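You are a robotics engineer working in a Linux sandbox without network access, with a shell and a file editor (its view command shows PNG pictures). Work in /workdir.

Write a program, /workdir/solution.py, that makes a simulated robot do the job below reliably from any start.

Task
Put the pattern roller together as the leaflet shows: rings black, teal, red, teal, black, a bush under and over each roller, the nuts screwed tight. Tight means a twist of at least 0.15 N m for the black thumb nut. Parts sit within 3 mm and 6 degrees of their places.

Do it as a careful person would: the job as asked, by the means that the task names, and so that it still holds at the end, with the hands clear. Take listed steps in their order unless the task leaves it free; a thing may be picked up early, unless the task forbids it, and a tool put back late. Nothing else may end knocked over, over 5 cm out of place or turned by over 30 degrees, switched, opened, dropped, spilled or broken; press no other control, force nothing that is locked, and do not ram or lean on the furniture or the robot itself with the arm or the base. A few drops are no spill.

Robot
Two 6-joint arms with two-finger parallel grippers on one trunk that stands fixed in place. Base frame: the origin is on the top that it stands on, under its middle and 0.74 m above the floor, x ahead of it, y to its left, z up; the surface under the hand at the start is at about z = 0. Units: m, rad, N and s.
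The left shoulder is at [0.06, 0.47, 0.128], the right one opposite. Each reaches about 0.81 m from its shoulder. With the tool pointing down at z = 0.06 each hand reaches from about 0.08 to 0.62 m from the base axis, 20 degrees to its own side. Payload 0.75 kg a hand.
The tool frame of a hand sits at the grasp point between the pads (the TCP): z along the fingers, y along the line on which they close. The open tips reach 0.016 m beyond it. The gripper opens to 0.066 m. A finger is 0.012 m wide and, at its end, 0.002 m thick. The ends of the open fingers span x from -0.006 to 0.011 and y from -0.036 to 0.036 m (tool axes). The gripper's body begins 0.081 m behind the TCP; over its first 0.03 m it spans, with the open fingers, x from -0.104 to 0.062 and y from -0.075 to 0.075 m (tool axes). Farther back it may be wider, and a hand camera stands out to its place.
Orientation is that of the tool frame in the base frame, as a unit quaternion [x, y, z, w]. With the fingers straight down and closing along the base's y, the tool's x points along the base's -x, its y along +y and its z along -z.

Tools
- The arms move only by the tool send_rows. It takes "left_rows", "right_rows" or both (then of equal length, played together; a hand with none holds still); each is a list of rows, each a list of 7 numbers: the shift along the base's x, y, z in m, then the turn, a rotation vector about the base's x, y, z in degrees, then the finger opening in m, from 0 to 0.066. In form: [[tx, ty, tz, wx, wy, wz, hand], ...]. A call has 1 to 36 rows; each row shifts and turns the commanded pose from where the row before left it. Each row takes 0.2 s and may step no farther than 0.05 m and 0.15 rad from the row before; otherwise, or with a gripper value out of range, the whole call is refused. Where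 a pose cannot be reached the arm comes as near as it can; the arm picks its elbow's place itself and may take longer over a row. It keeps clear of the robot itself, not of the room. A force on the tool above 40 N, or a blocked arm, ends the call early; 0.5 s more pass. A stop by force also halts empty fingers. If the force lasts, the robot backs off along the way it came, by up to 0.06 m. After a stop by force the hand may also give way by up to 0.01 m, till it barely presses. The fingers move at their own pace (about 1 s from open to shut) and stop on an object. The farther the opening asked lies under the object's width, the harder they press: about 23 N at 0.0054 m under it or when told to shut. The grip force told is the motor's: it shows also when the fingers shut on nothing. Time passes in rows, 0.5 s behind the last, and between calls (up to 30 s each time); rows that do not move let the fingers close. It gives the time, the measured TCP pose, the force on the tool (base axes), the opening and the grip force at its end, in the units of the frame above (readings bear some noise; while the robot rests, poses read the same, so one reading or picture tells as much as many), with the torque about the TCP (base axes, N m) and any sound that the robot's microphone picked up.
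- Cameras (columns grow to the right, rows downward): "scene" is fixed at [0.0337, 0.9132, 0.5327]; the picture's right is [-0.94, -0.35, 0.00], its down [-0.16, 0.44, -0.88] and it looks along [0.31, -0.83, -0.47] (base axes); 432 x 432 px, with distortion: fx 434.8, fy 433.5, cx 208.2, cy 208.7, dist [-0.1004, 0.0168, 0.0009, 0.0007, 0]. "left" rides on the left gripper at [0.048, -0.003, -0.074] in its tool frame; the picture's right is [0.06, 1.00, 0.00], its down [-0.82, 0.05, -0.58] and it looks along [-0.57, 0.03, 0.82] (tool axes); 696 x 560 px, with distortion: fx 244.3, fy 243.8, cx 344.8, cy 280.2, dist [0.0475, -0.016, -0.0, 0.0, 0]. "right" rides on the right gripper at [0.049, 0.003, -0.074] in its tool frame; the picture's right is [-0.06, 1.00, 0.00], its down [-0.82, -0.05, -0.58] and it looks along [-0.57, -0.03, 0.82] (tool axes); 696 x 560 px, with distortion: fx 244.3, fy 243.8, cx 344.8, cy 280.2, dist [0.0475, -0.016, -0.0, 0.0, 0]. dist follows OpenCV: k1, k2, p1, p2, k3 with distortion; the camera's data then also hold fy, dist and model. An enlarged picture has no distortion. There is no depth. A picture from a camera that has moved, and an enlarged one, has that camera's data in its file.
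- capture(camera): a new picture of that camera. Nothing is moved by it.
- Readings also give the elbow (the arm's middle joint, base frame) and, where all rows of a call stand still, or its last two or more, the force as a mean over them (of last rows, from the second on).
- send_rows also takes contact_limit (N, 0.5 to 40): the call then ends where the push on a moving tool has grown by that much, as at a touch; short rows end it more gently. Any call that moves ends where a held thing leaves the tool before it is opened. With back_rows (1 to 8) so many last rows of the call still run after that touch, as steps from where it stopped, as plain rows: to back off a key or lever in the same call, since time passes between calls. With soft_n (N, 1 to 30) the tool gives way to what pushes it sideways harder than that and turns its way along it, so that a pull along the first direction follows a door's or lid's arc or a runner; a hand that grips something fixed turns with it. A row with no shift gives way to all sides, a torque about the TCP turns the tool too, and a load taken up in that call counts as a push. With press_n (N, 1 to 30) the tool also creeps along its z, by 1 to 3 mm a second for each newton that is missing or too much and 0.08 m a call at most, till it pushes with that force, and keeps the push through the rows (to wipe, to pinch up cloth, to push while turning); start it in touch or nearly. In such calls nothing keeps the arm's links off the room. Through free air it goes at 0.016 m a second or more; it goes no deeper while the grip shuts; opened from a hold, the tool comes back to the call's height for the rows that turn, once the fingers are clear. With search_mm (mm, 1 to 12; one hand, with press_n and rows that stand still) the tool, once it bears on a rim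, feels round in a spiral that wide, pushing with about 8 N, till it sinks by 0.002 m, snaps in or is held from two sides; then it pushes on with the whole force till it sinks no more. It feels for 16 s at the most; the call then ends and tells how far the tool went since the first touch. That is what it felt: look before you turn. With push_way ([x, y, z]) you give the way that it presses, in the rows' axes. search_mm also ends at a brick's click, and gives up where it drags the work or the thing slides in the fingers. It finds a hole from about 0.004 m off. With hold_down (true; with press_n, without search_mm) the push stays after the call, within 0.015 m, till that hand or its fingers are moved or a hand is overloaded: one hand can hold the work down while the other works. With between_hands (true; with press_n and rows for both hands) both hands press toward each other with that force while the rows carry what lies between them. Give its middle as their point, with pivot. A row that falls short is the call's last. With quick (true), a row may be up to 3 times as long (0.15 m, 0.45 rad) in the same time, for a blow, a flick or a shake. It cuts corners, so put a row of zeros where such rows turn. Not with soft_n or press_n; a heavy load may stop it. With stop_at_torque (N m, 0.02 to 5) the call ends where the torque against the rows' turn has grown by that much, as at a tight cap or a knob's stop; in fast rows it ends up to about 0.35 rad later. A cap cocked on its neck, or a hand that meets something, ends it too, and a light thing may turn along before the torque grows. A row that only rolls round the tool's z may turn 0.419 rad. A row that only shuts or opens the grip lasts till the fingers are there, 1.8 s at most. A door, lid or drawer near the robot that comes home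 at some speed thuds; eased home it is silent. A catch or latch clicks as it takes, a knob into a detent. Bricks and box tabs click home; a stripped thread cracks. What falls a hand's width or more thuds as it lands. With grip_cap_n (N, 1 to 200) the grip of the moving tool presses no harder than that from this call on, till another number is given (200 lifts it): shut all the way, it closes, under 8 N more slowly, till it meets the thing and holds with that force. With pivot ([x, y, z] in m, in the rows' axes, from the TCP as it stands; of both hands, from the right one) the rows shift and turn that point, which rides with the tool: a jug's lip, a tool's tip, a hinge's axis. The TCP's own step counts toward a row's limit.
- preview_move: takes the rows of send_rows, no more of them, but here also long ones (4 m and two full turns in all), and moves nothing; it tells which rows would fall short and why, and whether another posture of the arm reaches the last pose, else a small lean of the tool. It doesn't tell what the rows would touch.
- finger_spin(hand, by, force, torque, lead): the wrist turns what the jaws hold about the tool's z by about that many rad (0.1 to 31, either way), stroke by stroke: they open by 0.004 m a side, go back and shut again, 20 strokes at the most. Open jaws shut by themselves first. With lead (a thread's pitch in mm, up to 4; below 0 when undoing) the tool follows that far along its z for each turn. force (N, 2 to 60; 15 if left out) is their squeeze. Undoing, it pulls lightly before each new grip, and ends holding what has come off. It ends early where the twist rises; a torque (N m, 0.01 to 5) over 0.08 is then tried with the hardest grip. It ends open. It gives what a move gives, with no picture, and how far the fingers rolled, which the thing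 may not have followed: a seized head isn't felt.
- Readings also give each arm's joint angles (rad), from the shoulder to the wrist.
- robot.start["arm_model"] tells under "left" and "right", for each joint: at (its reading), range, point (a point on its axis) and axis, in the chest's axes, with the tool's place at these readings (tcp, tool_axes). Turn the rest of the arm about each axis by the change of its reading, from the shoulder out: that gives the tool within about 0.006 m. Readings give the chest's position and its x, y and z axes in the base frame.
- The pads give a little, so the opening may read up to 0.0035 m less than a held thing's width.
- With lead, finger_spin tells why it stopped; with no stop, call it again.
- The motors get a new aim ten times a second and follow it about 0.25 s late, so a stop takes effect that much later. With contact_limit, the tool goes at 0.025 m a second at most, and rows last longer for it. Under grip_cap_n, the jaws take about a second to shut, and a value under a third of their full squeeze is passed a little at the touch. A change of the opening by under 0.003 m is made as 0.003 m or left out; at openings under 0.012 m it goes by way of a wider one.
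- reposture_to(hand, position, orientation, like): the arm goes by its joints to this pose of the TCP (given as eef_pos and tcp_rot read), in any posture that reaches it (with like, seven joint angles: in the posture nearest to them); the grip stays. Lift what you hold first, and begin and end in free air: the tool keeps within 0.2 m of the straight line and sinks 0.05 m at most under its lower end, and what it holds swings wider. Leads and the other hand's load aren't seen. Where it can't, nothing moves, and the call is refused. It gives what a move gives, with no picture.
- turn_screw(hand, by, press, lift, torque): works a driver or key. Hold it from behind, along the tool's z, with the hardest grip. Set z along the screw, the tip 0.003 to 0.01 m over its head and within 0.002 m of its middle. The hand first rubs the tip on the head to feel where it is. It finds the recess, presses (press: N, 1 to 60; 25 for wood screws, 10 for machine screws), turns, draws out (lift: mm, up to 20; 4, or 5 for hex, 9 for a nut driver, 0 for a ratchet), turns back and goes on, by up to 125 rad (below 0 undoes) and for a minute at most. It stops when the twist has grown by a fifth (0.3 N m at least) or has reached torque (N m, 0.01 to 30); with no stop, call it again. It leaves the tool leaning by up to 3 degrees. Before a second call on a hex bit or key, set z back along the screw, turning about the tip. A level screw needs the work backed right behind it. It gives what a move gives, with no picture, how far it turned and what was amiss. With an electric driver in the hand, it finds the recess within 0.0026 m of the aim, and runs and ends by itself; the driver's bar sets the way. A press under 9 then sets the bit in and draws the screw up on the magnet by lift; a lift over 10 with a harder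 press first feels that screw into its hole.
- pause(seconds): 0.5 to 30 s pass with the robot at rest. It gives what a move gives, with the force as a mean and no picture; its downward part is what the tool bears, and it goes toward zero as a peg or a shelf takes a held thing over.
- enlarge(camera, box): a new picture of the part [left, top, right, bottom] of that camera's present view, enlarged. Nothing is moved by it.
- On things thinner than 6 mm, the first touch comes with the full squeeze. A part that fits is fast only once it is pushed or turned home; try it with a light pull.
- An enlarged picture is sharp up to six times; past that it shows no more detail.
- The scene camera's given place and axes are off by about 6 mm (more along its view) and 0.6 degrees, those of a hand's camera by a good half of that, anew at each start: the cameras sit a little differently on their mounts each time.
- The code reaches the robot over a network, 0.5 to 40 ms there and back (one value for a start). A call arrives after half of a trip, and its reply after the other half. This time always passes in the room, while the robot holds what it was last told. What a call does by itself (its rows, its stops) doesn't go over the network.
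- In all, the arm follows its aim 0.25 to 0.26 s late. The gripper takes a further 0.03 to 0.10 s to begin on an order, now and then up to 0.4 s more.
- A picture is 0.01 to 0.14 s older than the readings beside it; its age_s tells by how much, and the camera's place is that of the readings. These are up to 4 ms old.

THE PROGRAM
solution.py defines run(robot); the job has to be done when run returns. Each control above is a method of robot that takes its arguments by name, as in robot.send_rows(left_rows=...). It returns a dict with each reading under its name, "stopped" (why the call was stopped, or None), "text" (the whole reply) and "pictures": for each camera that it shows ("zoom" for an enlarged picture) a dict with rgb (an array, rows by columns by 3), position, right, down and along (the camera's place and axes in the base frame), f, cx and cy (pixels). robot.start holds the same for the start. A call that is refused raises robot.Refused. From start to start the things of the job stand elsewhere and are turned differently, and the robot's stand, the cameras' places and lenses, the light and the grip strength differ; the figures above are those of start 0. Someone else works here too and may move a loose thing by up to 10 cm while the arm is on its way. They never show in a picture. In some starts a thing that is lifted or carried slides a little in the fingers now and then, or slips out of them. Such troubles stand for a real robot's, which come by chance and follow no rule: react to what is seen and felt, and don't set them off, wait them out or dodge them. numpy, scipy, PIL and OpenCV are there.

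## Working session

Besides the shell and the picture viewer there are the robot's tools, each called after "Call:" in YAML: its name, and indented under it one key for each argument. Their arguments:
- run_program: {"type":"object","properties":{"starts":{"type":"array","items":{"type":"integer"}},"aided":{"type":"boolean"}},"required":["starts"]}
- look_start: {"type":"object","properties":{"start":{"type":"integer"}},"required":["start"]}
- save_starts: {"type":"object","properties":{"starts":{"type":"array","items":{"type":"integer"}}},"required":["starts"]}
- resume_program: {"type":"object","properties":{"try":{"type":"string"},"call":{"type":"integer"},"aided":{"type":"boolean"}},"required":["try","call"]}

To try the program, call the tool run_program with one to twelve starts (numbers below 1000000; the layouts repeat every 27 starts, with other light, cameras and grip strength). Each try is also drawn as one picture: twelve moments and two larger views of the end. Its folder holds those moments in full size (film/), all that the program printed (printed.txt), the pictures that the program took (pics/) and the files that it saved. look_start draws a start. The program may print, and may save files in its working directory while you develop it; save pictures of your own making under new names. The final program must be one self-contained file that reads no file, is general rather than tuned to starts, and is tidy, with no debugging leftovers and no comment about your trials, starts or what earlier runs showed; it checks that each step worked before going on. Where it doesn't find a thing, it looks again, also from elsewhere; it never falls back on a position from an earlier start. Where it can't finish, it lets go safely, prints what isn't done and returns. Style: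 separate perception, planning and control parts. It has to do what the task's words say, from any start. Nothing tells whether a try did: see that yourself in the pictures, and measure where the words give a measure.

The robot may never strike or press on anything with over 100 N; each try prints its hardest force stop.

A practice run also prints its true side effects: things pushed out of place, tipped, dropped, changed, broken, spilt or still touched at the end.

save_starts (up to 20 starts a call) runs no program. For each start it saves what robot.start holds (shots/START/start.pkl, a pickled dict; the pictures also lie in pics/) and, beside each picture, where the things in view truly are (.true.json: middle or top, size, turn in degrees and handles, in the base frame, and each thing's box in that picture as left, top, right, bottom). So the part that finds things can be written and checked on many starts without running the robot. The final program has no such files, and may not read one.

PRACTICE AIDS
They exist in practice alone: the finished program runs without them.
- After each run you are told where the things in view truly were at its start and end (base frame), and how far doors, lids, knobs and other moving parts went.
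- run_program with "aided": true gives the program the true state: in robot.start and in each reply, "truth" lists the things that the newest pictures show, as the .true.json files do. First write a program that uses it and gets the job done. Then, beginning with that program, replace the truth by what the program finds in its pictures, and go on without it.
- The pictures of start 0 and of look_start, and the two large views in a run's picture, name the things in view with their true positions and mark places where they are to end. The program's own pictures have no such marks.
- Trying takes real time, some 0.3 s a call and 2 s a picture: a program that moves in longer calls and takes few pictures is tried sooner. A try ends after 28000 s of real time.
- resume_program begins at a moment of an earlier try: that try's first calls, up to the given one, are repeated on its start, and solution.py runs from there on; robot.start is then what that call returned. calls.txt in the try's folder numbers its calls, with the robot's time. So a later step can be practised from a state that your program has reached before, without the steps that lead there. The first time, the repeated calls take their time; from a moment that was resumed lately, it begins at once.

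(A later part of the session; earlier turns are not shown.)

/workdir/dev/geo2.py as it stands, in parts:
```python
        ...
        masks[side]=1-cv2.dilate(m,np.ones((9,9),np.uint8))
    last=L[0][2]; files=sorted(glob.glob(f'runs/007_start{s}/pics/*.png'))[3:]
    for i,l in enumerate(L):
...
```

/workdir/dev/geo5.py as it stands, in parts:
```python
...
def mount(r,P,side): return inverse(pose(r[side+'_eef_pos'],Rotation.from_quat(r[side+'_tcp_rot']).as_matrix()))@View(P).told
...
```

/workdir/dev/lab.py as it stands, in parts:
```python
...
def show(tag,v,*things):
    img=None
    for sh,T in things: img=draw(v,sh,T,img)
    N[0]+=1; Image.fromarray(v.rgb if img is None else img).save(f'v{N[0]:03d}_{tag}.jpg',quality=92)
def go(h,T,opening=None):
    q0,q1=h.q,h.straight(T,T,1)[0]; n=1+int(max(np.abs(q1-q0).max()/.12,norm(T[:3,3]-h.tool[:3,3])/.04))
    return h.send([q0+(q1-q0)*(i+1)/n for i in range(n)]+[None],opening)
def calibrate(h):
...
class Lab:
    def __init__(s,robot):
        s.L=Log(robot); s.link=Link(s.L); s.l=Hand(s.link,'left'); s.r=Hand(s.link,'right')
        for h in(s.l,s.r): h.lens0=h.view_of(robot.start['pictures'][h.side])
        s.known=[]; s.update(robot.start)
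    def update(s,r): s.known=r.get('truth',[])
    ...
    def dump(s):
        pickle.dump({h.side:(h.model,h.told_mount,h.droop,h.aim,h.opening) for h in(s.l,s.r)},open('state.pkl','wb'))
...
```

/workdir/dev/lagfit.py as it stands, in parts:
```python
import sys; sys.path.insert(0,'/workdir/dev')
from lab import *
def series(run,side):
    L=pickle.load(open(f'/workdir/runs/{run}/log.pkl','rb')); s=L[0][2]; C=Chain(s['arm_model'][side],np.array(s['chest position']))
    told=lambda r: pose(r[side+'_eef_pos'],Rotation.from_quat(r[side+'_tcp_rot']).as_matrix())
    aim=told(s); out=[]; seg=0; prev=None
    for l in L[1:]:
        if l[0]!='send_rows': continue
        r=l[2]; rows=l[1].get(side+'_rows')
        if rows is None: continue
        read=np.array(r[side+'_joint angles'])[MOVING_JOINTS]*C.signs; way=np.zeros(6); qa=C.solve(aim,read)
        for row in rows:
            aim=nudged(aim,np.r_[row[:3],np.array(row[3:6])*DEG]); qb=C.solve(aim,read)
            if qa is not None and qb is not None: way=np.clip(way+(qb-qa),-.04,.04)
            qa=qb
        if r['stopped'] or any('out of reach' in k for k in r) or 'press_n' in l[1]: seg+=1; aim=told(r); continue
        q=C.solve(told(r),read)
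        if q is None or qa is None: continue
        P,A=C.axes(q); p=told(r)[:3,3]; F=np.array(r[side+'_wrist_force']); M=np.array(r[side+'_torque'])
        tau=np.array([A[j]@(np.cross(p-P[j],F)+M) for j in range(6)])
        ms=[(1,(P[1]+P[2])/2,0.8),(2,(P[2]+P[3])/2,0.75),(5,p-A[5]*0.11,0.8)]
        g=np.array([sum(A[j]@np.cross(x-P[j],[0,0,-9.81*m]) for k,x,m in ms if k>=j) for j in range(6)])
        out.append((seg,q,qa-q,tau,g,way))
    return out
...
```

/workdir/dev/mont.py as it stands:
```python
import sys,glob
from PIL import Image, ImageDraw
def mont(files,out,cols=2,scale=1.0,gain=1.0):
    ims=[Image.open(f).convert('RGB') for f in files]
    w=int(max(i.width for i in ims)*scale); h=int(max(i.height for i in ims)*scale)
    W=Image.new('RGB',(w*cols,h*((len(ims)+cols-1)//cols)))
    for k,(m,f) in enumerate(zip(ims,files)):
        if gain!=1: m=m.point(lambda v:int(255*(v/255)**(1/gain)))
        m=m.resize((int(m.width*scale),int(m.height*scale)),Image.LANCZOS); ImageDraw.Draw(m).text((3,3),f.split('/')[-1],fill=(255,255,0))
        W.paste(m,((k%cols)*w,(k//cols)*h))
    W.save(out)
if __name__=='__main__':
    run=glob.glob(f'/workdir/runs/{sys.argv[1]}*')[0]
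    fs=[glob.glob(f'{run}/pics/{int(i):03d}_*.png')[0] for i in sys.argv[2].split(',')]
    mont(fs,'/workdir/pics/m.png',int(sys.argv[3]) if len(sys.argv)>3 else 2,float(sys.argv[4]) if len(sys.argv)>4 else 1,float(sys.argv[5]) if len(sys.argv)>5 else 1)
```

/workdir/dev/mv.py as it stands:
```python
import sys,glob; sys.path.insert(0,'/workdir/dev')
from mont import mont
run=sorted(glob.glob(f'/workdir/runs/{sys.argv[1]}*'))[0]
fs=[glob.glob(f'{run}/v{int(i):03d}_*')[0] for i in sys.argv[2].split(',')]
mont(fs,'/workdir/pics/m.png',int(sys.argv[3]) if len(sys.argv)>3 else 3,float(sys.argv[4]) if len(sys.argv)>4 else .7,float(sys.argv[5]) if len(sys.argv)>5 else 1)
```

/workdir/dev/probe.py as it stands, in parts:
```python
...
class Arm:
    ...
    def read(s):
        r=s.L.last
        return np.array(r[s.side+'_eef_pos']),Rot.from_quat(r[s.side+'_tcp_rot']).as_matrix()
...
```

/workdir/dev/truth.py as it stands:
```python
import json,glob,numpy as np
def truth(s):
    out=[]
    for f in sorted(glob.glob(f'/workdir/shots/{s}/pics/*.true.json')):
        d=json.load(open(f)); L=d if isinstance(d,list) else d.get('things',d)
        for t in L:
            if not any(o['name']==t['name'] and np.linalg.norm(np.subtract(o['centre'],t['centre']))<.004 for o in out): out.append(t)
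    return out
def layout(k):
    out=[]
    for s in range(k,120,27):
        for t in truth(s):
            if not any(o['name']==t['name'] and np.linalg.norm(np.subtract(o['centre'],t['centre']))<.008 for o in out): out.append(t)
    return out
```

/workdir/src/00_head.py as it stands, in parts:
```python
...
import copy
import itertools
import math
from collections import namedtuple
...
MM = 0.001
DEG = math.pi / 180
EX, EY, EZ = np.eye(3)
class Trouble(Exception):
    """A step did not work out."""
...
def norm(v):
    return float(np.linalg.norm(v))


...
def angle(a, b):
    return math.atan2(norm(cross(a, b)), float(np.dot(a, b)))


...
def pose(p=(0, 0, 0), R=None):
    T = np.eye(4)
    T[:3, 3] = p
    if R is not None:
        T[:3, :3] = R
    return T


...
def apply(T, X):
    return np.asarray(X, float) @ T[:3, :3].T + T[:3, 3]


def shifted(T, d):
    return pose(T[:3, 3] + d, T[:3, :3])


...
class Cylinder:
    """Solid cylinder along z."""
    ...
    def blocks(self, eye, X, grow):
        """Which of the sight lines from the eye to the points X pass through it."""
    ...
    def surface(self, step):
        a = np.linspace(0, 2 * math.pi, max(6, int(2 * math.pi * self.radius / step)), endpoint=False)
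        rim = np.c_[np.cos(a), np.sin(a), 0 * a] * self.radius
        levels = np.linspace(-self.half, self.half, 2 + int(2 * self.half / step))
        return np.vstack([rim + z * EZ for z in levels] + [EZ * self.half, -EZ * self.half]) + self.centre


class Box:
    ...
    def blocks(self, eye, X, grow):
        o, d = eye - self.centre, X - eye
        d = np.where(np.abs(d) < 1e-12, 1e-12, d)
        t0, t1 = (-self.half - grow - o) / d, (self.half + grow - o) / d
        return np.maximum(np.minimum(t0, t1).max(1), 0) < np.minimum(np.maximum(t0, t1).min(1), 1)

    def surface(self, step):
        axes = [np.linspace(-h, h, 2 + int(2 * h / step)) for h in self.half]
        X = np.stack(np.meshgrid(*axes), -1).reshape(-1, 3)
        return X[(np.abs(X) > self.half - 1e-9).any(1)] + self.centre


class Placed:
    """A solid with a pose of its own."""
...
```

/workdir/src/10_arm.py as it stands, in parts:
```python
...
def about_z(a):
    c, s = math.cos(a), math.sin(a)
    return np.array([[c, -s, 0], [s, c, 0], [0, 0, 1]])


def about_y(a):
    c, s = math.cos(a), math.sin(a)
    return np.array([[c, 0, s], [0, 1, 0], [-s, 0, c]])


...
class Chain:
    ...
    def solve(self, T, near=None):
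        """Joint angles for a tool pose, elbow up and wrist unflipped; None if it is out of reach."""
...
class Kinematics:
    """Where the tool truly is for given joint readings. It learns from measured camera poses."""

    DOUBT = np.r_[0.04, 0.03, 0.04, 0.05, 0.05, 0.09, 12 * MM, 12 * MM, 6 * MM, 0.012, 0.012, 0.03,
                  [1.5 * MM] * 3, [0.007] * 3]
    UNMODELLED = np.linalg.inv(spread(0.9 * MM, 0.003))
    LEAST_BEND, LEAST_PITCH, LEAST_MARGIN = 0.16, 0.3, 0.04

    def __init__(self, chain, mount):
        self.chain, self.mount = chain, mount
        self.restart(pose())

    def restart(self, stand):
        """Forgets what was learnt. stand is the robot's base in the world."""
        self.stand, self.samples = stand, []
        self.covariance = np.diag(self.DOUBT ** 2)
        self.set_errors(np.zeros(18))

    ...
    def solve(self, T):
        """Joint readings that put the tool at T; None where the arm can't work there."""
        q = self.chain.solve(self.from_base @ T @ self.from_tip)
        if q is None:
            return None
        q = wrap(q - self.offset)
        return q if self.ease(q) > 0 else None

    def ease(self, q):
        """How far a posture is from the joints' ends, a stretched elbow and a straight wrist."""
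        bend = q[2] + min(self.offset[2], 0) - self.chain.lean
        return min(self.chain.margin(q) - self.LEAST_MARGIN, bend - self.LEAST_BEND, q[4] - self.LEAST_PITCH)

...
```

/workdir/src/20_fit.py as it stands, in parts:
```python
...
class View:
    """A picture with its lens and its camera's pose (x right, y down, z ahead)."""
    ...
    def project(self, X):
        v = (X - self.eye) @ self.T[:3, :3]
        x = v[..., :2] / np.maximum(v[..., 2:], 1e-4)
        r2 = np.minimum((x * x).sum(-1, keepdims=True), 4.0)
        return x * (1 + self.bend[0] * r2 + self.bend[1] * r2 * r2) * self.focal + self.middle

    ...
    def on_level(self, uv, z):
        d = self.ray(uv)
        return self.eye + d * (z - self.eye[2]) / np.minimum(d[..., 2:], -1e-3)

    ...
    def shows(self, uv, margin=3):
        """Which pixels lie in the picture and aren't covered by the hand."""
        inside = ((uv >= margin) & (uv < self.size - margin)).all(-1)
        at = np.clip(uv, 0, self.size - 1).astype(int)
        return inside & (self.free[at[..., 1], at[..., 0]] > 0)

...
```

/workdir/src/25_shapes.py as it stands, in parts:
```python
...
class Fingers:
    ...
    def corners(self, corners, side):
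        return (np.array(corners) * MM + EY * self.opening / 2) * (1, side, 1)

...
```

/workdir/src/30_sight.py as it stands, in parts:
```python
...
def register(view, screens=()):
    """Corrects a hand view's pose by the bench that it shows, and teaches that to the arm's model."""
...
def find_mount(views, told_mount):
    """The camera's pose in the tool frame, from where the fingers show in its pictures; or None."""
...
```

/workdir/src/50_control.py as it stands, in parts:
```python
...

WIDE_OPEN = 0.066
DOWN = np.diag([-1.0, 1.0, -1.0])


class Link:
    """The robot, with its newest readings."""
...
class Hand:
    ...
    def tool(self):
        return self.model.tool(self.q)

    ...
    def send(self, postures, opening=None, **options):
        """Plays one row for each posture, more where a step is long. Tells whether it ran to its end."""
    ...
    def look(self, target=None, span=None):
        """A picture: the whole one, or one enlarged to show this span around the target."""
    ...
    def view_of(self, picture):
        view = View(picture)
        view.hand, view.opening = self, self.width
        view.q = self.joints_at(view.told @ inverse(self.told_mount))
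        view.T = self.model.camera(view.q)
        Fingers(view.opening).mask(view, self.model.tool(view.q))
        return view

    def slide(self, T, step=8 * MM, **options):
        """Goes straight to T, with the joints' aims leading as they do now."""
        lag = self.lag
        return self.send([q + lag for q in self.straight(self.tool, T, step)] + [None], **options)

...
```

```bash
cd /workdir; cat > dev/replay.py <<'E'
import sys; sys.path.insert(0,'/workdir/dev')
from lab import *
import types
def loadpic(path):
    P=json.load(open(path[:-4]+'.json')); P['rgb']=np.array(Image.open(path).convert('RGB')); return P
class Fake:
    Refused=Exception
def replay(run,learn=False):
    "yields (index, view, readings) of a logged run"
    d=glob.glob(f'/workdir/runs/{run}*')[0]; L=pickle.load(open(d+'/log.pkl','rb')); files=sorted(glob.glob(d+'/pics/*.png'))
    R=Fake(); R.start=dict(L[0][2]); R.start['pictures']={c:loadpic(f'{d}/pics/000_{c}.png') for c in('left','right','scene')}
    files=[f for f in files if '/000_' not in f]; link=Link(R); H={s:Hand(link,s) for s in('left','right')}
    if os.path.exists(d+'/state.pkl'):
        for s,x in pickle.load(open(d+'/state.pkl','rb')).items(): H[s].model=x[0]
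    else:
        for s,h in H.items():
            m=find_mount([h.view_of(R.start['pictures'][s])],h.told_mount); h.model.mount=h.told_mount if m is None else m; h.model.restart(pose([-.33,-.04,0]))
    for l in L[1:]:
        link.readings.update(l[2])
        if l[3]:
            f=files.pop(0)
            if l[1]['camera'] in H:
                v=H[l[1]['camera']].view_of(loadpic(f)); v.file=f; v.truth=l[2].get('truth'); v.zoom='zoom' in f; yield v
def triangulate(pairs):
    A=np.zeros((3,3)); b=np.zeros(3)
    for v,u in pairs:
        d=v.ray(u); M=np.eye(3)-np.outer(d,d); A+=M; b+=M@v.eye
    X=np.linalg.solve(A,b); return X,[norm(v.project(X)-u) for v,u in pairs]
E
cat > /tmp/a.py <<'E'
import sys; sys.path.insert(0,'/workdir/dev')
from replay import *
V=list(replay('007_start2'+''))
for v in V: v.ok=register(v)
for v in V: v.ok=register(v)
print([int(v.ok) for v in V])
X=np.array([[.22,.17,0],[.22,-.19,0],[.3,.17,.2],[.3,-.19,.2]])
for i,v in enumerate(V):
    if v.ok: print(i,v.hand.side,v.eye*1e3,v.shows(v.project(X)).astype(int),end=' | ')
pickle.dump([(v.T,v.file) for v in V],open('/tmp/V.pkl','wb'))
E
python3 /tmp/a.py
```

```text
[1, 1, 1, 1, 1, 1, 1, 1, 1, 1, 1, 1, 1, 1, 1, 1, 1, 1, 1, 1, 1, 1, 1, 1, 1, 1, 1, 1, 1, 1, 1, 1, 1, 1, 1, 1, 1, 1, 1, 1, 1, 1, 1, 1]
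0 left [ 71.1 142.3 328.5] [0 0 0 0] | 1 left [-103.7   58.2  354.9] [1 1 0 1] | 2 left [-106.6   55.3  352.5] [1 1 1 1] | 3 left [-43.5 137.7 364.3] [0 1 0 0] | 4 left [-166.2   57.1  363.3] [1 1 1 1] | 5 left [-135.8   56.9  332.3] [1 1 0 0] | 6 left [-177.5  294.1  338.3] [1 0 1 1] | 7 left [ 14.3 217.  350. ] [0 0 0 0] | 8 left [  3.2 449.5 341.3] [0 1 0 0] | 9 left [ 18.9  88.2 358.3] [0 0 0 0] | 10 left [-19.7  83.8 322.3] [0 0 0 0] | 11 left [-257.1  315.3  325.7] [1 1 1 1] | 12 left [ -7.5 358.5 355. ] [1 1 0 0] | 13 left [ 38.  127.9 319.5] [0 0 0 0] | 14 left [-67.2 159.8 321.3] [0 1 0 0] | 15 left [-67.6 432.  355.6] [1 0 0 0] | 16 left [-67.8 317.7 294.5] [1 0 0 0] | 17 left [-56.4 234.9 321.1] [1 0 1 0] | 18 left [-56.4 346.7 354.2] [1 0 0 0] | 19 left [-165.7  493.4  360.1] [1 1 0 0] | 20 left [-124.8  240.6  299.6] [1 1 1 0] | 21 left [-131.6  403.2  299.9] [1 0 0 0] | 22 right [-155.1  -79.8  327.2] [1 1 0 1] | 23 right [-121.8 -209.9  305.1] [1 0 0 0] | 24 right [-117.9 -119.3  331.9] [1 0 0 0] | 25 right [-118.5 -244.7  309.8] [0 1 0 0] | 26 right [-133.7 -241.8  300. ] [0 1 0 0] | 27 right [  74.7 -301.6  283.9] [0 1 0 0] | 28 right [   1.6 -367.1  262.1] [1 0 0 0] | 29 right [ -20.5 -356.5  292.6] [0 1 0 0] | 30 right [ -99.2 -297.1  325.6] [0 1 0 0] | 31 right [  68.3 -247.4  352.7] [0 1 0 0] | 32 right [   8.  -209.   307.6] [0 1 0 0] | 33 right [ -97.3 -307.4  352.3] [1 0 0 0] | 34 right [ -25.6 -212.8  346.6] [1 1 0 0] | 35 right [-180.2 -252.2  318.3] [1 0 0 0] | 36 right [-149.9 -492.1  290.3] [1 1 0 0] | 37 right [-196.5 -345.4  299.9] [0 0 0 0] | 38 right [-172.5 -331.7  308.3] [0 0 0 0] | 39 right [ -87.8 -433.2  303.2] [1 0 0 0] | 40 right [ -58.1 -250.5  335.1] [0 1 0 0] | 41 right [-223.  -278.2  340.2] [1 1 1 1] | 42 right [ -57.9 -340.2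  313.5] [0 1 0 0] | 43 right [-212.3 -301.3  280. ] [1 0 0 0] | 
```

```bash
cd /workdir; python3 - <<'E'
import pickle,sys; sys.path.insert(0,'dev')
from mont import mont
V=pickle.load(open('/tmp/V.pkl','rb')); mont([V[i][1] for i in(2,4,11,41)],'pics/m.png',2,1,1.5)
E
```

```text
(no output)
```

View /workdir/pics/m.png

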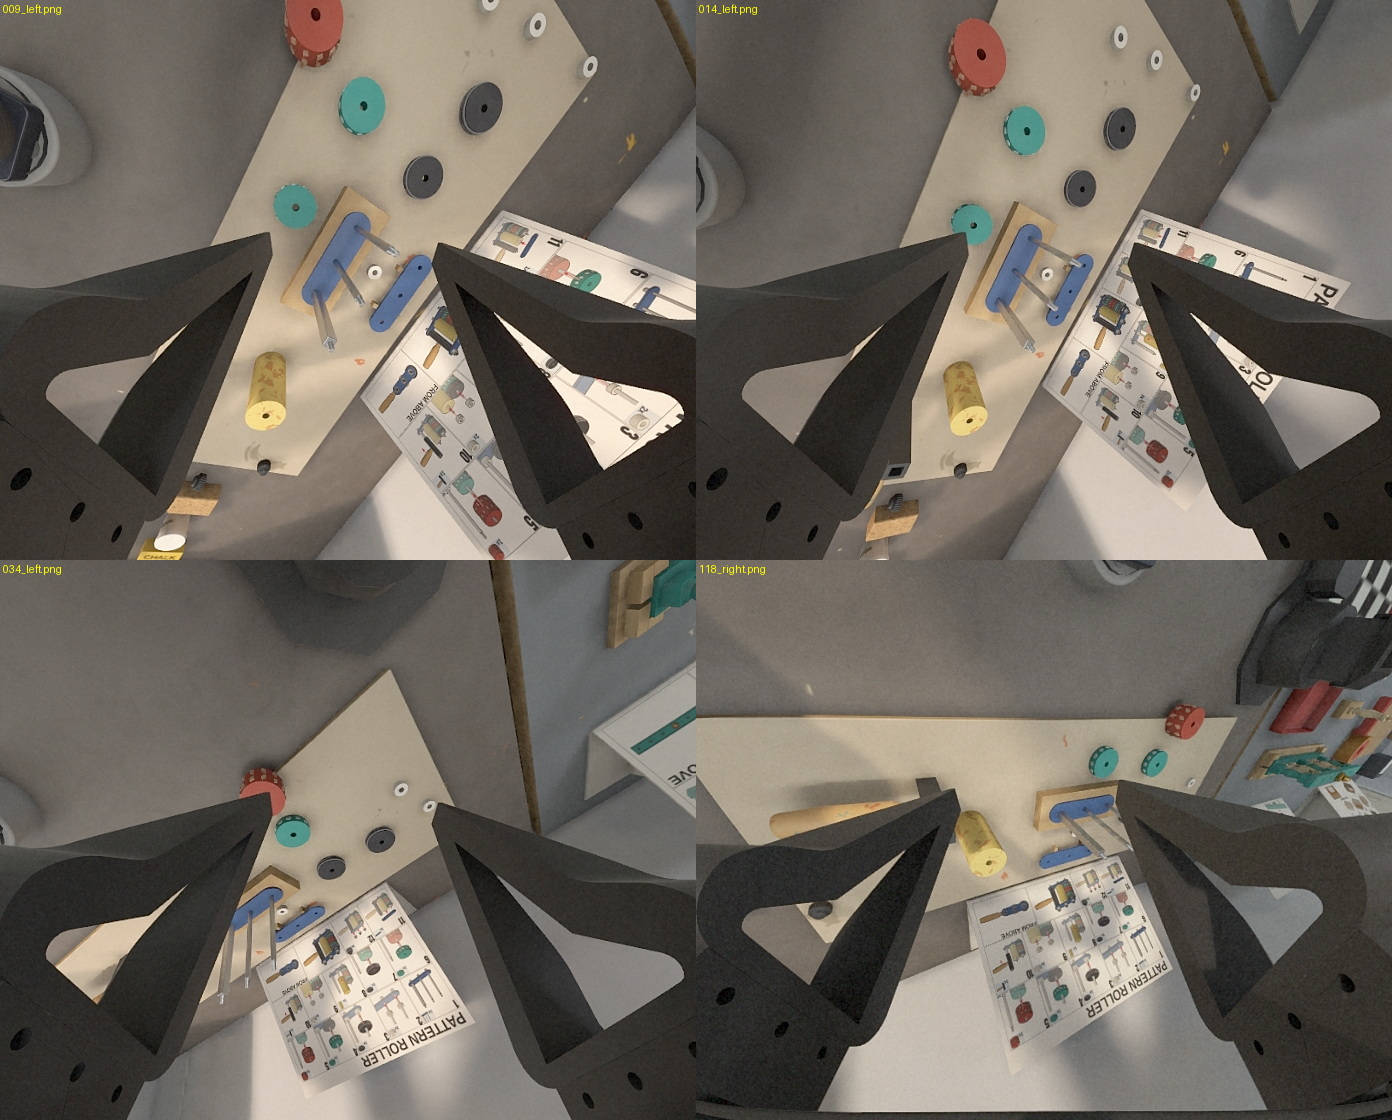

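```bash
cd /workdir; cat > /tmp/a.py <<'E'
import sys; sys.path.insert(0,'/workdir/dev')
from replay import *
S=pickle.load(open('/tmp/V.pkl','rb')); V={i:View(loadpic(S[i][1]),S[i][0]) for i in(2,4,11,41)}
for n,p in dict(b1={2:(502,211),4:(444,210),11:(392,323),41:(426,296)},b2={2:(360,394),4:(346,385),11:(256,405),41:(271,341)},t1={4:(654,283),11:(476,463)},t2={4:(484,511),11:(309,537),41:(316,516)}).items():
    X,e=triangulate([(V[i],np.array(u,float)) for i,u in p.items()]); print(n,X*1e3,np.array(e))
for i,u in((4,(579,101)),(4,(309,558)),(11,(539,276)),(2,(316,558)),(2,(92,140)),(4,(50,200)),(11,(310,117)),(11,(228,55)),(11,(410,75)),(11,(440,22)),(11,(495,5)),(2,(215,515)),(2,(190,495))): print(i,u,V[i].on_level(np.array(u,float),0)*1e3)
from truth import *
for k in range(27):
    for t in layout(k):
        if 'cork' in t['name'] or 'board' in t['name']: print(k,t['name'],t['centre'],t['size'],t['yaw'])
E
python3 /tmp/a.py | head -40
```

```text
b1 [208.4 202.6  10.6] [5.1 5.  4.6 2.2]
b2 [ 206.  -220.9    1.6] [0.9 1.2 0.7 0.6]
t1 [358.5 197.1 268.1] [1.1 0.7]
t2 [ 356.1 -224.3  265.6] [5.  2.6 2.2]
4 (579, 101) [406.2 547.9   0. ]
4 (309, 558) [ 419.4 -823.2    0. ]
11 (539, 276) [403.4 546.2   0. ]
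2 (316, 558) [ 413.3 -751.7    0. ]
2 (92, 140) [-284.1  -17.6    0. ]
4 (50, 200) [-278.2  -40.7    0. ]
11 (310, 117) [-191.4  324.8    0. ]
11 (228, 55) [-272.3  296.8    0. ]
11 (410, 75) [-151.1  436.6    0. ]
11 (440, 22) [-168.6  480.2    0. ]
11 (495, 5) [-144.5  535.1    0. ]
2 (215, 515) [  82.3 -602.4    0. ]
2 (190, 495) [  12.4 -548.4    0. ]
0 cork block [0.35, -0.49, 0.014] [0.075, 0.045, 0.028] 0.0
1 cork block [0.35, -0.49, 0.014] [0.075, 0.045, 0.028] 0.0
1 roller board [0.35, 0.02, 0.027] [0.84, 0.33, 0.054] -90.0
3 roller board [0.35, 0.02, 0.027] [0.84, 0.33, 0.054] -90.0
5 roller board [0.35, 0.02, 0.027] [0.84, 0.33, 0.054] -90.0
6 roller board [0.35, 0.02, 0.027] [0.84, 0.33, 0.054] -90.0
6 cork block [0.35, -0.49, 0.014] [0.075, 0.045, 0.028] 0.0
9 cork block [0.35, -0.49, 0.014] [0.075, 0.045, 0.028] 0.0
11 cork block [0.35, -0.49, 0.014] [0.075, 0.045, 0.028] 0.0
13 cork block [0.35, -0.49, 0.014] [0.075, 0.045, 0.028] 0.0
14 roller board [0.35, 0.02, 0.027] [0.84, 0.33, 0.054] -90.0
15 roller board [0.35, 0.02, 0.027] [0.84, 0.33, 0.054] -90.0
16 roller board [0.35, 0.02, 0.027] [0.84, 0.33, 0.054] -90.0
16 cork block [0.35, -0.49, 0.014] [0.075, 0.045, 0.028] 0.0
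17 roller board [0.35, 0.02, 0.027] [0.84, 0.33, 0.054] -90.0
19 cork block [0.35, -0.49, 0.014] [0.075, 0.045, 0.028] 0.0
21 roller board [0.35, 0.02, 0.027] [0.84, 0.33, 0.054] -90.0
22 roller board [0.35, 0.02, 0.027] [0.84, 0.33, 0.054] -90.0
23 roller board [0.35, 0.02, 0.027] [0.84, 0.33, 0.054] -90.0
25 cork block [0.35, -0.49, 0.014] [0.075, 0.045, 0.028] 0.0
26 cork block [0.35, -0.49, 0.014] [0.075, 0.045, 0.028] 0.0
```

```bash
cd /workdir; cat > src/40_plan.py <<'E'


# ======================================================================================
# Planning: free space and ways through it
# ======================================================================================

WIDE_OPEN = 0.066
DOWN = np.diag([-1.0, 1.0, -1.0])
FAR = 30 * MM

FLOORS = [Box((-0.6, -1.5, -0.5), (0.5, 1.5, 0)), BOARD]
LEAFLET = Placed(Box((0, -0.235, 0), (0.3, 0.215, 0.32)), pose((0.2, 0, 0), about_y(29.5 * DEG)))
SURROUNDINGS = [Box((0.39, -1.5, 0), (0.9, 1.5, 1)), Box((0.21, -0.235, 0), (0.5, 0.215, 0.02)), LEAFLET,
                Box((-0.04, -0.56, 0), (0.08, -0.5, 0.035)), Box((-0.3, -1.2, 0), (0.4, -0.56, 0.1)),
                Box((-0.3, 0.58, 0), (0.4, 1.2, 0.1))]
FIXTURES = [JIG, Box((-0.02, -0.073, JIG_TOP), (0.02, 0.073, CAGE_FLOOR)), Box((-0.085, -0.345, 0), (-0.045, -0.325, 0.055)),
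            *[Box((0.096, y - 5 * MM, 0), (0.153, y + 5 * MM, 0.026)) for y in (-0.0345, 0.0345)]]
POSTS = [SQUARE_POST, *RODS, *STUDS]


def tool_axes(yaw, pitch=0.0):
    """The tool pointing down, tipped away from its camera by pitch and turned about the vertical by yaw."""
    return about_z(yaw) @ about_y(-pitch) @ DOWN


class Cluster:
    """Small spheres that stand for a piece of the hand or its load, in the tool frame."""

    def __init__(self, centres, radius):
        self.centres, self.radius = np.asarray(centres), radius
        self.hub = (self.centres.min(0) + self.centres.max(0)) / 2
        self.reach = np.linalg.norm(self.centres - self.hub, axis=1).max() + radius


def block(low, high, radius=9 * MM):
    inner = Box(np.multiply(low, MM) + 0.7 * radius, np.multiply(high, MM) - 0.7 * radius)
    return Cluster(inner.surface(1.9 * radius), radius)


GRIPPER_BODY = [block((-30, -78, -112), (35, -26, -78)), block((-30, -26, -112), (35, 26, -78)),
                block((-30, 26, -112), (35, 78, -78)), block((30, -15, -102), (66, 15, -64)),
                block((-107, -37, -162), (-30, 37, -90)), Cluster([(0, 0, -0.13), (0, 0, -0.165), (0, 0, -0.2)], 0.048)]
# Cross sections of a finger in mm: z, then x from and to, then y beyond the pad from and to.
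FINGER_SECTIONS = np.array([(-78, -28, 28, 7, 42), (-55, -28, 28, 7, 36), (-38, -22, 21, 5, 31),
                            (-25, -17, 16.1, 4, 19.7), (16, -2.5, 8.5, 0, 2)])


@functools.lru_cache(maxsize=64)
def finger_clusters(opening):
    clusters = []
    for levels, radius in (((16, 12, 8, 4, 0, -5), 0.0), ((-10, -16, -22, -29, -36), 1 * MM), ((-44, -53, -62, -72), 2 * MM)):
        points = []
        for z in levels:
            x0, x1, y0, y1 = (np.interp(z, FINGER_SECTIONS[:, 0], column) for column in FINGER_SECTIONS.T[1:])
            across, out = np.linspace(x0, x1, 3 + int((x1 - x0) / 12)), np.linspace(y0, y1, 2 + int((y1 - y0) / 9))
            points += [(x, y, z) for x in across for y in out if x in (x0, x1) or y in (y0, y1)]
        points = np.array(points) * MM + EY * opening / 2
        clusters += [Cluster(points * (1, side, 1), radius) for side in (-1, 1)]
    return clusters


def load_clusters(shape, held):
    return [Cluster(apply(held, solid.surface(7 * MM)), 0.0) for solid in shape.hull]


def clearance(tools, clusters, solids):
    """The least distance between the clusters and the solids at each tool pose, up to FAR."""
    tools = np.asarray(tools).reshape(-1, 4, 4)
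    R, p = tools[:, :3, :3].transpose(0, 2, 1), tools[:, None, :3, 3]
    hubs, reaches = np.array([c.hub for c in clusters]) @ R + p, np.array([c.reach for c in clusters])
    room = np.full(len(tools), FAR)
    for solid in solids:
        near = solid.distance(hubs) - reaches < room[:, None]
        for k in np.flatnonzero(near.any(0)):
            at = np.flatnonzero(near[:, k])
            distance = solid.distance(clusters[k].centres @ R[at] + p[at]).min(1) - clusters[k].radius
            room[at] = np.minimum(room[at], distance)
    return room


class Space:
    """The room that one arm has among these solids, with its fingers so far open and this load."""

    TRAVEL_ROOM = 16 * MM

    def __init__(self, model, solids, opening, load=()):
        foot = apply(model.base, model.chain.shoulder)[:2]
        trunk = model.base[:2, 3]
        self.model, self.opening = model, opening
        self.solids = [*solids, *SURROUNDINGS, Cylinder(0.06, 0, 0.06, *trunk), Cylinder(0.04, 0, 1, *trunk),
                       Cylinder(0.075, 0, 0.18, *foot), Cylinder(0.115, 0, 0.02, *foot)]
        self.clusters = [*finger_clusters(round(opening, 3)), *GRIPPER_BODY, *load]

    def room(self, postures, floors=True):
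        """The clearance of the hand, its load and the forearm in each posture."""
        links = [self.model.links(q) for q in postures]
        room = clearance([link[3] for link in links], self.clusters, self.solids + (FLOORS if floors else []))
        share = np.linspace(0.3, 1, 7)[:, None]
        forearms = np.array([elbow + share * (wrist - elbow) for _, elbow, wrist, _ in links])
        if forearms[..., 2].min() < 0.25 or forearms[..., 0].max() > 0.2:
            for solid in self.solids[:-2]:
                room = np.minimum(room, solid.distance(forearms).min(1) - 0.04)
        return room

    def way(self, stops, step):
        """Postures along straight lines in joint space, about this far apart at the hand."""
        postures = []
        for a, b in zip(stops, stops[1:]):
            count = 1 + int(stride(a, b) / step)
            postures += [a + (b - a) * (i + 1) / count for i in range(count)]
        return postures

    def is_clear(self, stops, end_room):
        """Whether a way keeps its distance; near its ends it needs little more room than they have."""
        for step in (0.05, 0.009):
            postures = self.way(stops, step)
            need = np.full(len(postures), self.TRAVEL_ROOM)
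            for end, room in zip((stops[0], stops[-1]), end_room):
                need = np.minimum(need, [room - 1.5 * MM + 0.12 * stride(q, end) for q in postures])
            if (self.room(postures) < need).any():
                return False
        return True

    def route(self, start, goal):
        """Postures to stop by on a clear way from start to goal."""
        end_room = self.room([start, goal])
        if self.is_clear([start, goal], end_room):
            return [start, goal]
        chance, trials = np.random.default_rng(0), []
        for lift in itertools.product((0, 0.04, 0.08, 0.14, 0.22), repeat=2):
            trials.append([self.raised(q, height) for q, height in zip((start, goal), lift) if height])
            middle = (start + goal) / 2
            trials.append([self.raised(q, height) for q, height in zip((start, middle, goal), (lift[0], max(lift) + 0.06, lift[1])) if height])
        trials.sort(key=lambda vias: sum(map(stride, [start, *vias], [*vias, goal])))
        for _ in range(120):
            trials.append([self.raised(start + (goal - start) * share + chance.normal(size=6) * (0.1, 0.1, 0.15, 0.1, 0.2, 0.3),
                                       chance.uniform(0.03, 0.25)) for share in chance.uniform((0, 0.6), (0.4, 1))])
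        for vias in trials:
            if vias and all(self.model.ease(q) > 0 for q in vias) and self.is_clear([start, *vias, goal], end_room):
                return [start, *vias, goal]
        raise Trouble("there is no clear way")

    def raised(self, q, height):
        """A posture with the hand higher up; where the arm is too short for that, it swings up."""
        T = self.model.tool(q)
        for share in (1, 0.6, 0.3):
            lifted = self.model.solve(shifted(T, share * height * EZ))
            if lifted is not None and np.abs(lifted - q).max() < 1.5:
                q, height = lifted, (1 - share) * height
                break
        radius = max(norm((T[:3, 3] - self.model.links(q)[0])[:2]), 0.25)
        return q - np.array([0, height / radius, 0, 0, 0, 0])


def stride(a, b):
    """Roughly how far the hand's outermost parts move between two postures."""
    return norm((a - b) * (0.55, 0.5, 0.42, 0.22, 0.24, 0.13))


def hidden_share(eye, points, solids):
    """The share of these points that the solids hide from the eye."""
    hidden = np.zeros(len(points), bool)
    for solid in solids:
        hidden |= solid.blocks(eye, points, 2 * MM)
    return hidden.mean()


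def viewpoint(space, now, points, screens, distance, earlier=(), pitches=(-25, 0, 25)):
    """A posture near the present one from which the camera sees these points, from a direction unlike the earlier."""
    target, options = points.mean(0), []
    for yaw, pitch, back in itertools.product(range(-180, 180, 20), pitches, (0, 0.04, 0.09, 0.15)):
        R = tool_axes(yaw * DEG, pitch * DEG)
        T = pose(target - R @ (0.15 * back, 0, distance + back), R)
        q = space.model.solve(T)
        if q is not None:
            eye = apply(T, space.model.mount[:3, 3])
            likeness = sum(max(0.0, 0.75 - angle(eye - target, other - target)) for other in earlier)
            cost = 0.5 * stride(q, now) + 4 * back + 1.5 * likeness + 0.4 * max(0.0, 0.2 - space.model.ease(q))
            options.append((cost + 0.3 * max(0.0, angle(eye - target, EZ) - 0.6), q, eye))
    options.sort(key=lambda option: option[0])
    best = (math.inf, None)
    for first in range(0, len(options), 16):
        batch = options[first:first + 16]
        for (cost, q, eye), room in zip(batch, space.room([option[1] for option in batch])):
            if room > 18 * MM and cost < best[0]:
                best = min(best, (cost + 2 * hidden_share(eye, points, screens), q), key=lambda option: option[0])
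    if best[1] is None:
        raise Trouble("there is nowhere to look from")
    return best[1]
E
python3 - <<'E'
p='/workdir/src/50_control.py'; s=open(p).read()
s=s.replace('''WIDE_OPEN = 0.066
DOWN = np.diag([-1.0, 1.0, -1.0])


''','')
s=s.replace('''    def slide(self''','''    def travel(self, space, goal, opening=None):
        """Goes to a posture along a clear way, pausing at its corners."""
        stops, postures = space.route(self.q, goal), []
        for a, b in zip(stops, stops[1:]):
            lead = self.droop + self.FRICTION * np.clip((b - a) / 0.02, -1, 1)
            postures += [q + lead for q in space.way([a, b], 0.04)] + [None]
        if not self.send(postures, opening):
            raise Trouble(f"the {self.side} arm was held up: {self.link.readings['stopped'] or 'out of reach'}")

    def slide(self''')
open(p,'w').write(s)
p='/workdir/src/00_head.py'; s=open(p).read()
s=s.replace('import itertools\n','import functools\nimport itertools\n'); open(p,'w').write(s)
p='/workdir/src/10_arm.py'; s=open(p).read()
s=s.replace("12 * MM, 12 * MM, 6 * MM, 0.012, 0.012, 0.03,","30 * MM, 30 * MM, 6 * MM, 0.012, 0.012, 0.1,").replace("np.r_[0.04, 0.03,","np.r_[0.01, 0.03,"); open(p,'w').write(s)
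E
cat >> dev/lab.py <<'E'
SH={'white bush':BUSH,'red leaf ring':RED_RING,'black thumb nut':NUT,'foam feed roller':FOAM,'black stripe ring':BLACK_RING,'teal dot ring':TEAL_RING}
def true_parts(s):
    from truth import layout
    out=[]
    for t in layout(s%27):
        c=np.array(t['centre'])-[.33,.04,0]
        if t['name'] in SH: out.append([t['name'],pose(c),[Cylinder(t['size'][0]/2,t['foot_top_z'][0],t['foot_top_z'][1],*c[:2])]])
        elif 'handle' in t['name'] or 'plate' in t['name']:
            T=pose(c,about_z(t['yaw']*DEG)); h=np.array(t['size'])/2; out.append([t['name'],T,[Placed(Box(-h,h),T)]])
    return out
E
cat > solution.py <<'E'
import sys; sys.path.insert(0,'/workdir/dev')
from lab import *
@lab
def run(X):
    l,r=X.l,X.r; P=true_parts(2); solids=FIXTURES+POSTS+[s for p in P for s in p[2]]
    go(r,pose([.25,-.4,.28],tool()))
    def tour(h,name,c,size,dist,n,pitches=(-25,0,25)):
        sp=Space(h.model,solids,.066); eyes=[]; pts=np.array(c)+np.random.default_rng(0).uniform(-1,1,(30,3))*size/4
        scr=POSTS*('cage' not in name)+[s for p in P for s in p[2] if norm(p[1][:3,3]-c)>.07]
        for k in range(n):
            t=time.process_time(); q=viewpoint(sp,h.q,pts,scr,dist,eyes,pitches); t1=time.process_time(); h.travel(sp,q,.066); t2=time.process_time()
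            v=h.look(); ok=register(v); v=h.look(np.array(c),size); eyes.append(v.eye); show(name,v); print(name,k,ok,v.eye*1e3,'cpu %.2f %.2f'%(t1-t,t2-t1),(h.q-q)*1e3)
    calibrate(l)
    tour(l,'cage',[0,0,.1],.19,.1,4,(-25,0,25,45)); tour(l,'tip',[0,PITCH,.16],.04,.05,3,(0,25,50,70))
    tour(l,'black',[.05,.137,.021],.08,.07,3); tour(l,'red',[.011,.298,.032],.09,.07,3); tour(l,'teal',[-.103,.146,.023],.08,.07,3); tour(l,'plate',[.125,0,.029],.16,.09,3)
    l.travel(Space(l.model,solids,.066),l.model.solve(pose([-.05,.4,.25],tool())))
    calibrate(r)
    tour(r,'cage',[0,0,.1],.19,.1,2,(-25,0,25,45)); tour(r,'foam',[.139,-.168,.062],.14,.11,3,(0,25,45)); tour(r,'handle',[-.065,-.317,.07],.18,.12,5,(-25,0,25,45))
    tour(r,'sleeve',[-.065,-.255,.129],.05,.06,2); tour(r,'nut',[.122,-.436,.024],.045,.06,4,(-25,0,25,40))
E
cd dev && python3 -c "import lab"
```

```text
(no output)
```

Call:
run_program:
  starts: [2]

```text
start 2: the program ran to its end; ended at 196 s after 136 calls; force stops 0; side effects: none; picture: runs/014_start2/film.png
truly, at the start (base frame, m): white bush middle [0.448, -0.064, 0.019], turned -67.0 degrees; white bush middle [0.436, 0.283, 0.019], turned 14.0 degrees; white bush middle [0.488, 0.43, 0.019], turned -170.0 degrees; white bush middle [0.438, 0.326, 0.019], turned -4.0 degrees; foam feed roller middle [0.469, -0.128, 0.062], turned -15.0 degrees; black stripe ring middle [0.283, 0.448, 0.018], turned -113.0 degrees; teal dot ring middle [0.227, 0.186, 0.023], turned 163.0 degrees; red leaf ring middle [0.341, 0.338, 0.032], turned -113.0 degrees; teal dot ring middle [0.176, 0.328, 0.019], turned -152.0 degrees; black stripe ring middle [0.38, 0.177, 0.021], turned 161.0 degrees; roller handle middle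 [0.265, -0.277, 0.07], turned -90.0 degrees; blue side plate middle [0.455, 0.04, 0.029], turned -90.0 degrees; black thumb nut middle [0.452, -0.396, 0.024], turned 47.0 degrees; black thumb nut middle [0.318, -0.176, 0.024], turned 2.0 degrees; black thumb nut middle [0.209, -0.29, 0.024], turned -119.0 degrees; roller cage middle [0.33, 0.04, 0.094], turned -90.0 degrees
truly, at the end (base frame, m): white bush middle [0.448, -0.064, 0.019], turned -67.0 degrees; white bush middle [0.436, 0.283, 0.019], turned 14.0 degrees; white bush middle [0.488, 0.43, 0.019], turned -170.0 degrees; white bush middle [0.438, 0.326, 0.019], turned -4.0 degrees; foam feed roller middle [0.469, -0.128, 0.062], turned -15.0 degrees; black stripe ring middle [0.283, 0.448, 0.018], turned -113.0 degrees; teal dot ring middle [0.227, 0.186, 0.023], turned 163.0 degrees; red leaf ring middle [0.341, 0.338, 0.032], turned -113.0 degrees; teal dot ring middle [0.176, 0.328, 0.019], turned -152.0 degrees; black stripe ring middle [0.38, 0.177, 0.021], turned 161.0 degrees; roller handle middle [0.265, -0.277, 0.07], turned -90.0 degrees; blue side plate middle [0.455, 0.04, 0.029], turned -90.0 degrees; black thumb nut middle [0.452, -0.396, 0.024], turned 47.0 degrees; black thumb nut middle [0.318, -0.176, 0.024], turned 2.0 degrees; black thumb nut middle [0.209, -0.29, 0.024], turned -119.0 degrees; cork block middle [0.35, -0.49, 0.014], turned 0.0 degrees
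```

```bash
cd /workdir; cut -c1-130 runs/014_start2/out.txt; python3 dev/mv.py 014 8,11,12,13,15,18,23,36,37,38,39,40,41,43,44,45 4 .66
```

```text
left mount [-0.1  3.2 -7.6 -0.6 -0.5 -1.9] bench 0.7080558267847211 247 [320.9  57.4  -7.3]
True
True [ 3.8  7.  -1.1 -1.6 -5.8  0.2]
True [ 2.5 -0.1  0.8  1.3  3.8  0.8]
True [ 1.2  1.2 -0.2 -3.5 -0.4 -5.2]
True [ 0.9 -0.2 -0.1  2.4  2.2  0.7]
True [ 2.3 -0.2 -0.  -0.9  5.1  0.5]
True [ 0.1  0.2  0.  -0.3  0.5  0.6]
[  -1.1    3.     9.9  -35.   -44.1 -115.    34.4   55.4    1.6   -6.1   -8.1 -112.2    1.1   -0.1    0.1   -0.4   -3.    -0.7]
cage 0 True [  6.2  35.1 286.7] cpu 0.03 0.01 [ -7.3   5.8  -7.   21.2  -0.7 -16.9]
cage 1 True [-123.3    4.2  245.2] cpu 0.03 0.05 [-2.6 -2.3 10.6 -6.  -3.3 -1.5]
cage 2 True [ 31.5 163.3 200.6] cpu 0.02 0.05 [  1.3  10.9 -26.3  11.2  28.9 -22.3]
cage 3 True [124.1 106.8 193.5] cpu 0.03 0.05 [ -5.2  22.2 -23.9   0.4  37.6 -21. ]
tip 0 True [ 93.3  83.5 255.2] cpu 0.09 0.01 [ -6.4  38.8 -46.3  -4.   47.6 -21.2]
tip 1 True [-21.2  94.3 293.2] cpu 0.09 0.01 [  8.   14.8 -19.8 -18.9  15.7   5.5]
tip 2 True [-52.3 -32.5 258.5] cpu 0.09 0.05 [-7.1  1.3  6.9 14.2  0.2  4. ]
black 0 True [ 65.7 126.3 177.4] cpu 0.04 0.05 [  5.6  -1.9  17.4 -16.8 -11.4  -4.8]
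black 1 True [134.6 205.8 139. ] cpu 0.03 0.01 [ -3.3  21.9 -30.8   7.3  36.9 -13.4]
black 2 True [ -1.6 233.6 143.8] cpu 0.03 0.01 [ 14.2  -1.  -11.2 -34.4  25.   40.3]
red 0 True [-12.5 343.1 190.5] cpu 0.03 0.01 [ 12.1  -2.9 -12.  -19.5  27.   19.2]
red 1 True [113.6 335.2 151.3] cpu 0.03 0.01 [ -6.8  20.8 -27.9  12.   43.6 -16.7]
red 2 True [ -9.2 193.5 155.3] cpu 0.03 0.02 [-6.  -9.4 -0.1  8.6  3.  -0.1]
teal 0 True [-127.9  104.8  181.6] cpu 0.03 0.01 [-10.4 -10.   -6.8  17.5   4.4 -21.5]
teal 1 True [-204.6  184.4  149. ] cpu 0.03 0.01 [  0.7 -21.1  -4.3 -12.7  -0.7  16.2]
teal 2 True [-84.2 253.7 144.4] cpu 0.03 0.01 [  7.7   9.1 -17.6  -4.6  48.9   1.6]
plate 0 True [106.4 118.8 164.2] cpu 0.01 0.05 [  6.1  15.8 -15.7 -13.9  32.8  12.1]
plate 1 True [ 74.9  -0.5 240.9] cpu 0.01 0.05 [ -2.6  25.7 -44.8  -5.9  46.7   7.5]
plate 2 True [185.6 104.4 161.8] cpu 0.01 0.01 [  3.6  48.8 -74.7  -3.7  67.4 -19.5]
right mount [-2.5 -3.1 -1.6  1.7  2.5 -0.7] bench 0.6942363206547096 224 [320.5  51.7   8.5]
True
True [-0.5  0.5  0.2 -1.6  2.  -1.3]
True [ 0.7  1.7  1.6 -1.2  2.4 -1.2]
True [-0.9 -0.  -1.7 -1.1 -0.6  3.1]
True [ 0.2 -0.3  0.4 -1.5  0.6  0.4]
True [ 0.3  0.4  0.7 -0.5  1.7  0.4]
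True [ 0.2 -0.1 -0.5  1.3  2.4 -1.5]
[  0.2  -8.   21.9 -32.   -0.3  17.7  -0.2  10.    1.7  -5.   -8.6  21.    0.5   0.6  -0.1   0.2  -1.6   0.1]
cage 0 True [  7.2 -25.5 278.4] cpu 0.02 0.01 [  9.5   8.  -12.7 -28.6   5.9  22.2]
cage 1 True [-116.4    3.5  238.7] cpu 0.02 0.05 [  1.9  -7.3  23.3  -1.2 -12.4   3.7]
foam 0 True [ 49.6 -87.7 208. ] cpu 0.02 0.05 [  1.3   4.5   8.8 -13.4 -15.5  -4.2]
foam 1 True [ 118.7 -205.   245.1] cpu 0.02 0.01 [-7.6 13.8 -9.9 24.  17.3 -0.9]
foam 2 True [ 225.7 -308.9  162.4] cpu 0.02 0.01 [ -6.9  29.7 -54.5   3.1  45.9  25.8]
handle 0 True [  64.  -311.   235.5] cpu 0.04 0.01 [  3.8  25.2 -49.7 -13.2  56.9  13.9]
handle 1 True [ -83.4 -353.5  275.7] cpu 0.04 0.01 [-18.9  -2.4 -25.8  20.3  21.6 -22. ]
handle 2 True [-127.6 -205.8  233.9] cpu 0.04 0.01 [ 10.   -0.9 -10.4 -15.6  21.8  -1. ]
handle 3 True [-235.2 -314.4  186.4] cpu 0.04 0.01 [  8.  -32.1  -7.6  -3.8   9.  -10.5]
handle 4 True [  18.8 -163.9  177.7] cpu 0.04 0.01 [ 11.   10.3  -8.6 -20.4  27.   -8.1]
sleeve 0 True [ -46.5 -153.6  235.8] cpu 0.12 0.01 [  5.7  14.7 -27.  -17.2  26.    0.3]
sleeve 1 True [-108.  -236.8  272.6] cpu 0.12 0.01 [  6.7  -9.2 -16.3  -6.9   4.7  13.4]
nut 0 True [  72.9 -350.4  129.4] cpu 0.05 0.01 [  0.4  -7.3   5.8 -13.   -8.4   4. ]
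nut 1 True [ 157.  -405.1  160. ] cpu 0.05 0.01 [  8.8   7.1 -14.1 -29.   31.2  20.6]
nut 2 True [  31.1 -470.3  134.1] cpu 0.05 0.01 [-15.3  -8.6 -14.1  42.   26.6 -42.6]
nut 3 True [ 173.3 -519.2  128. ] cpu 0.05 0.01 [  1.4  23.3 -32.4  -5.4  52.9  12.2]
```

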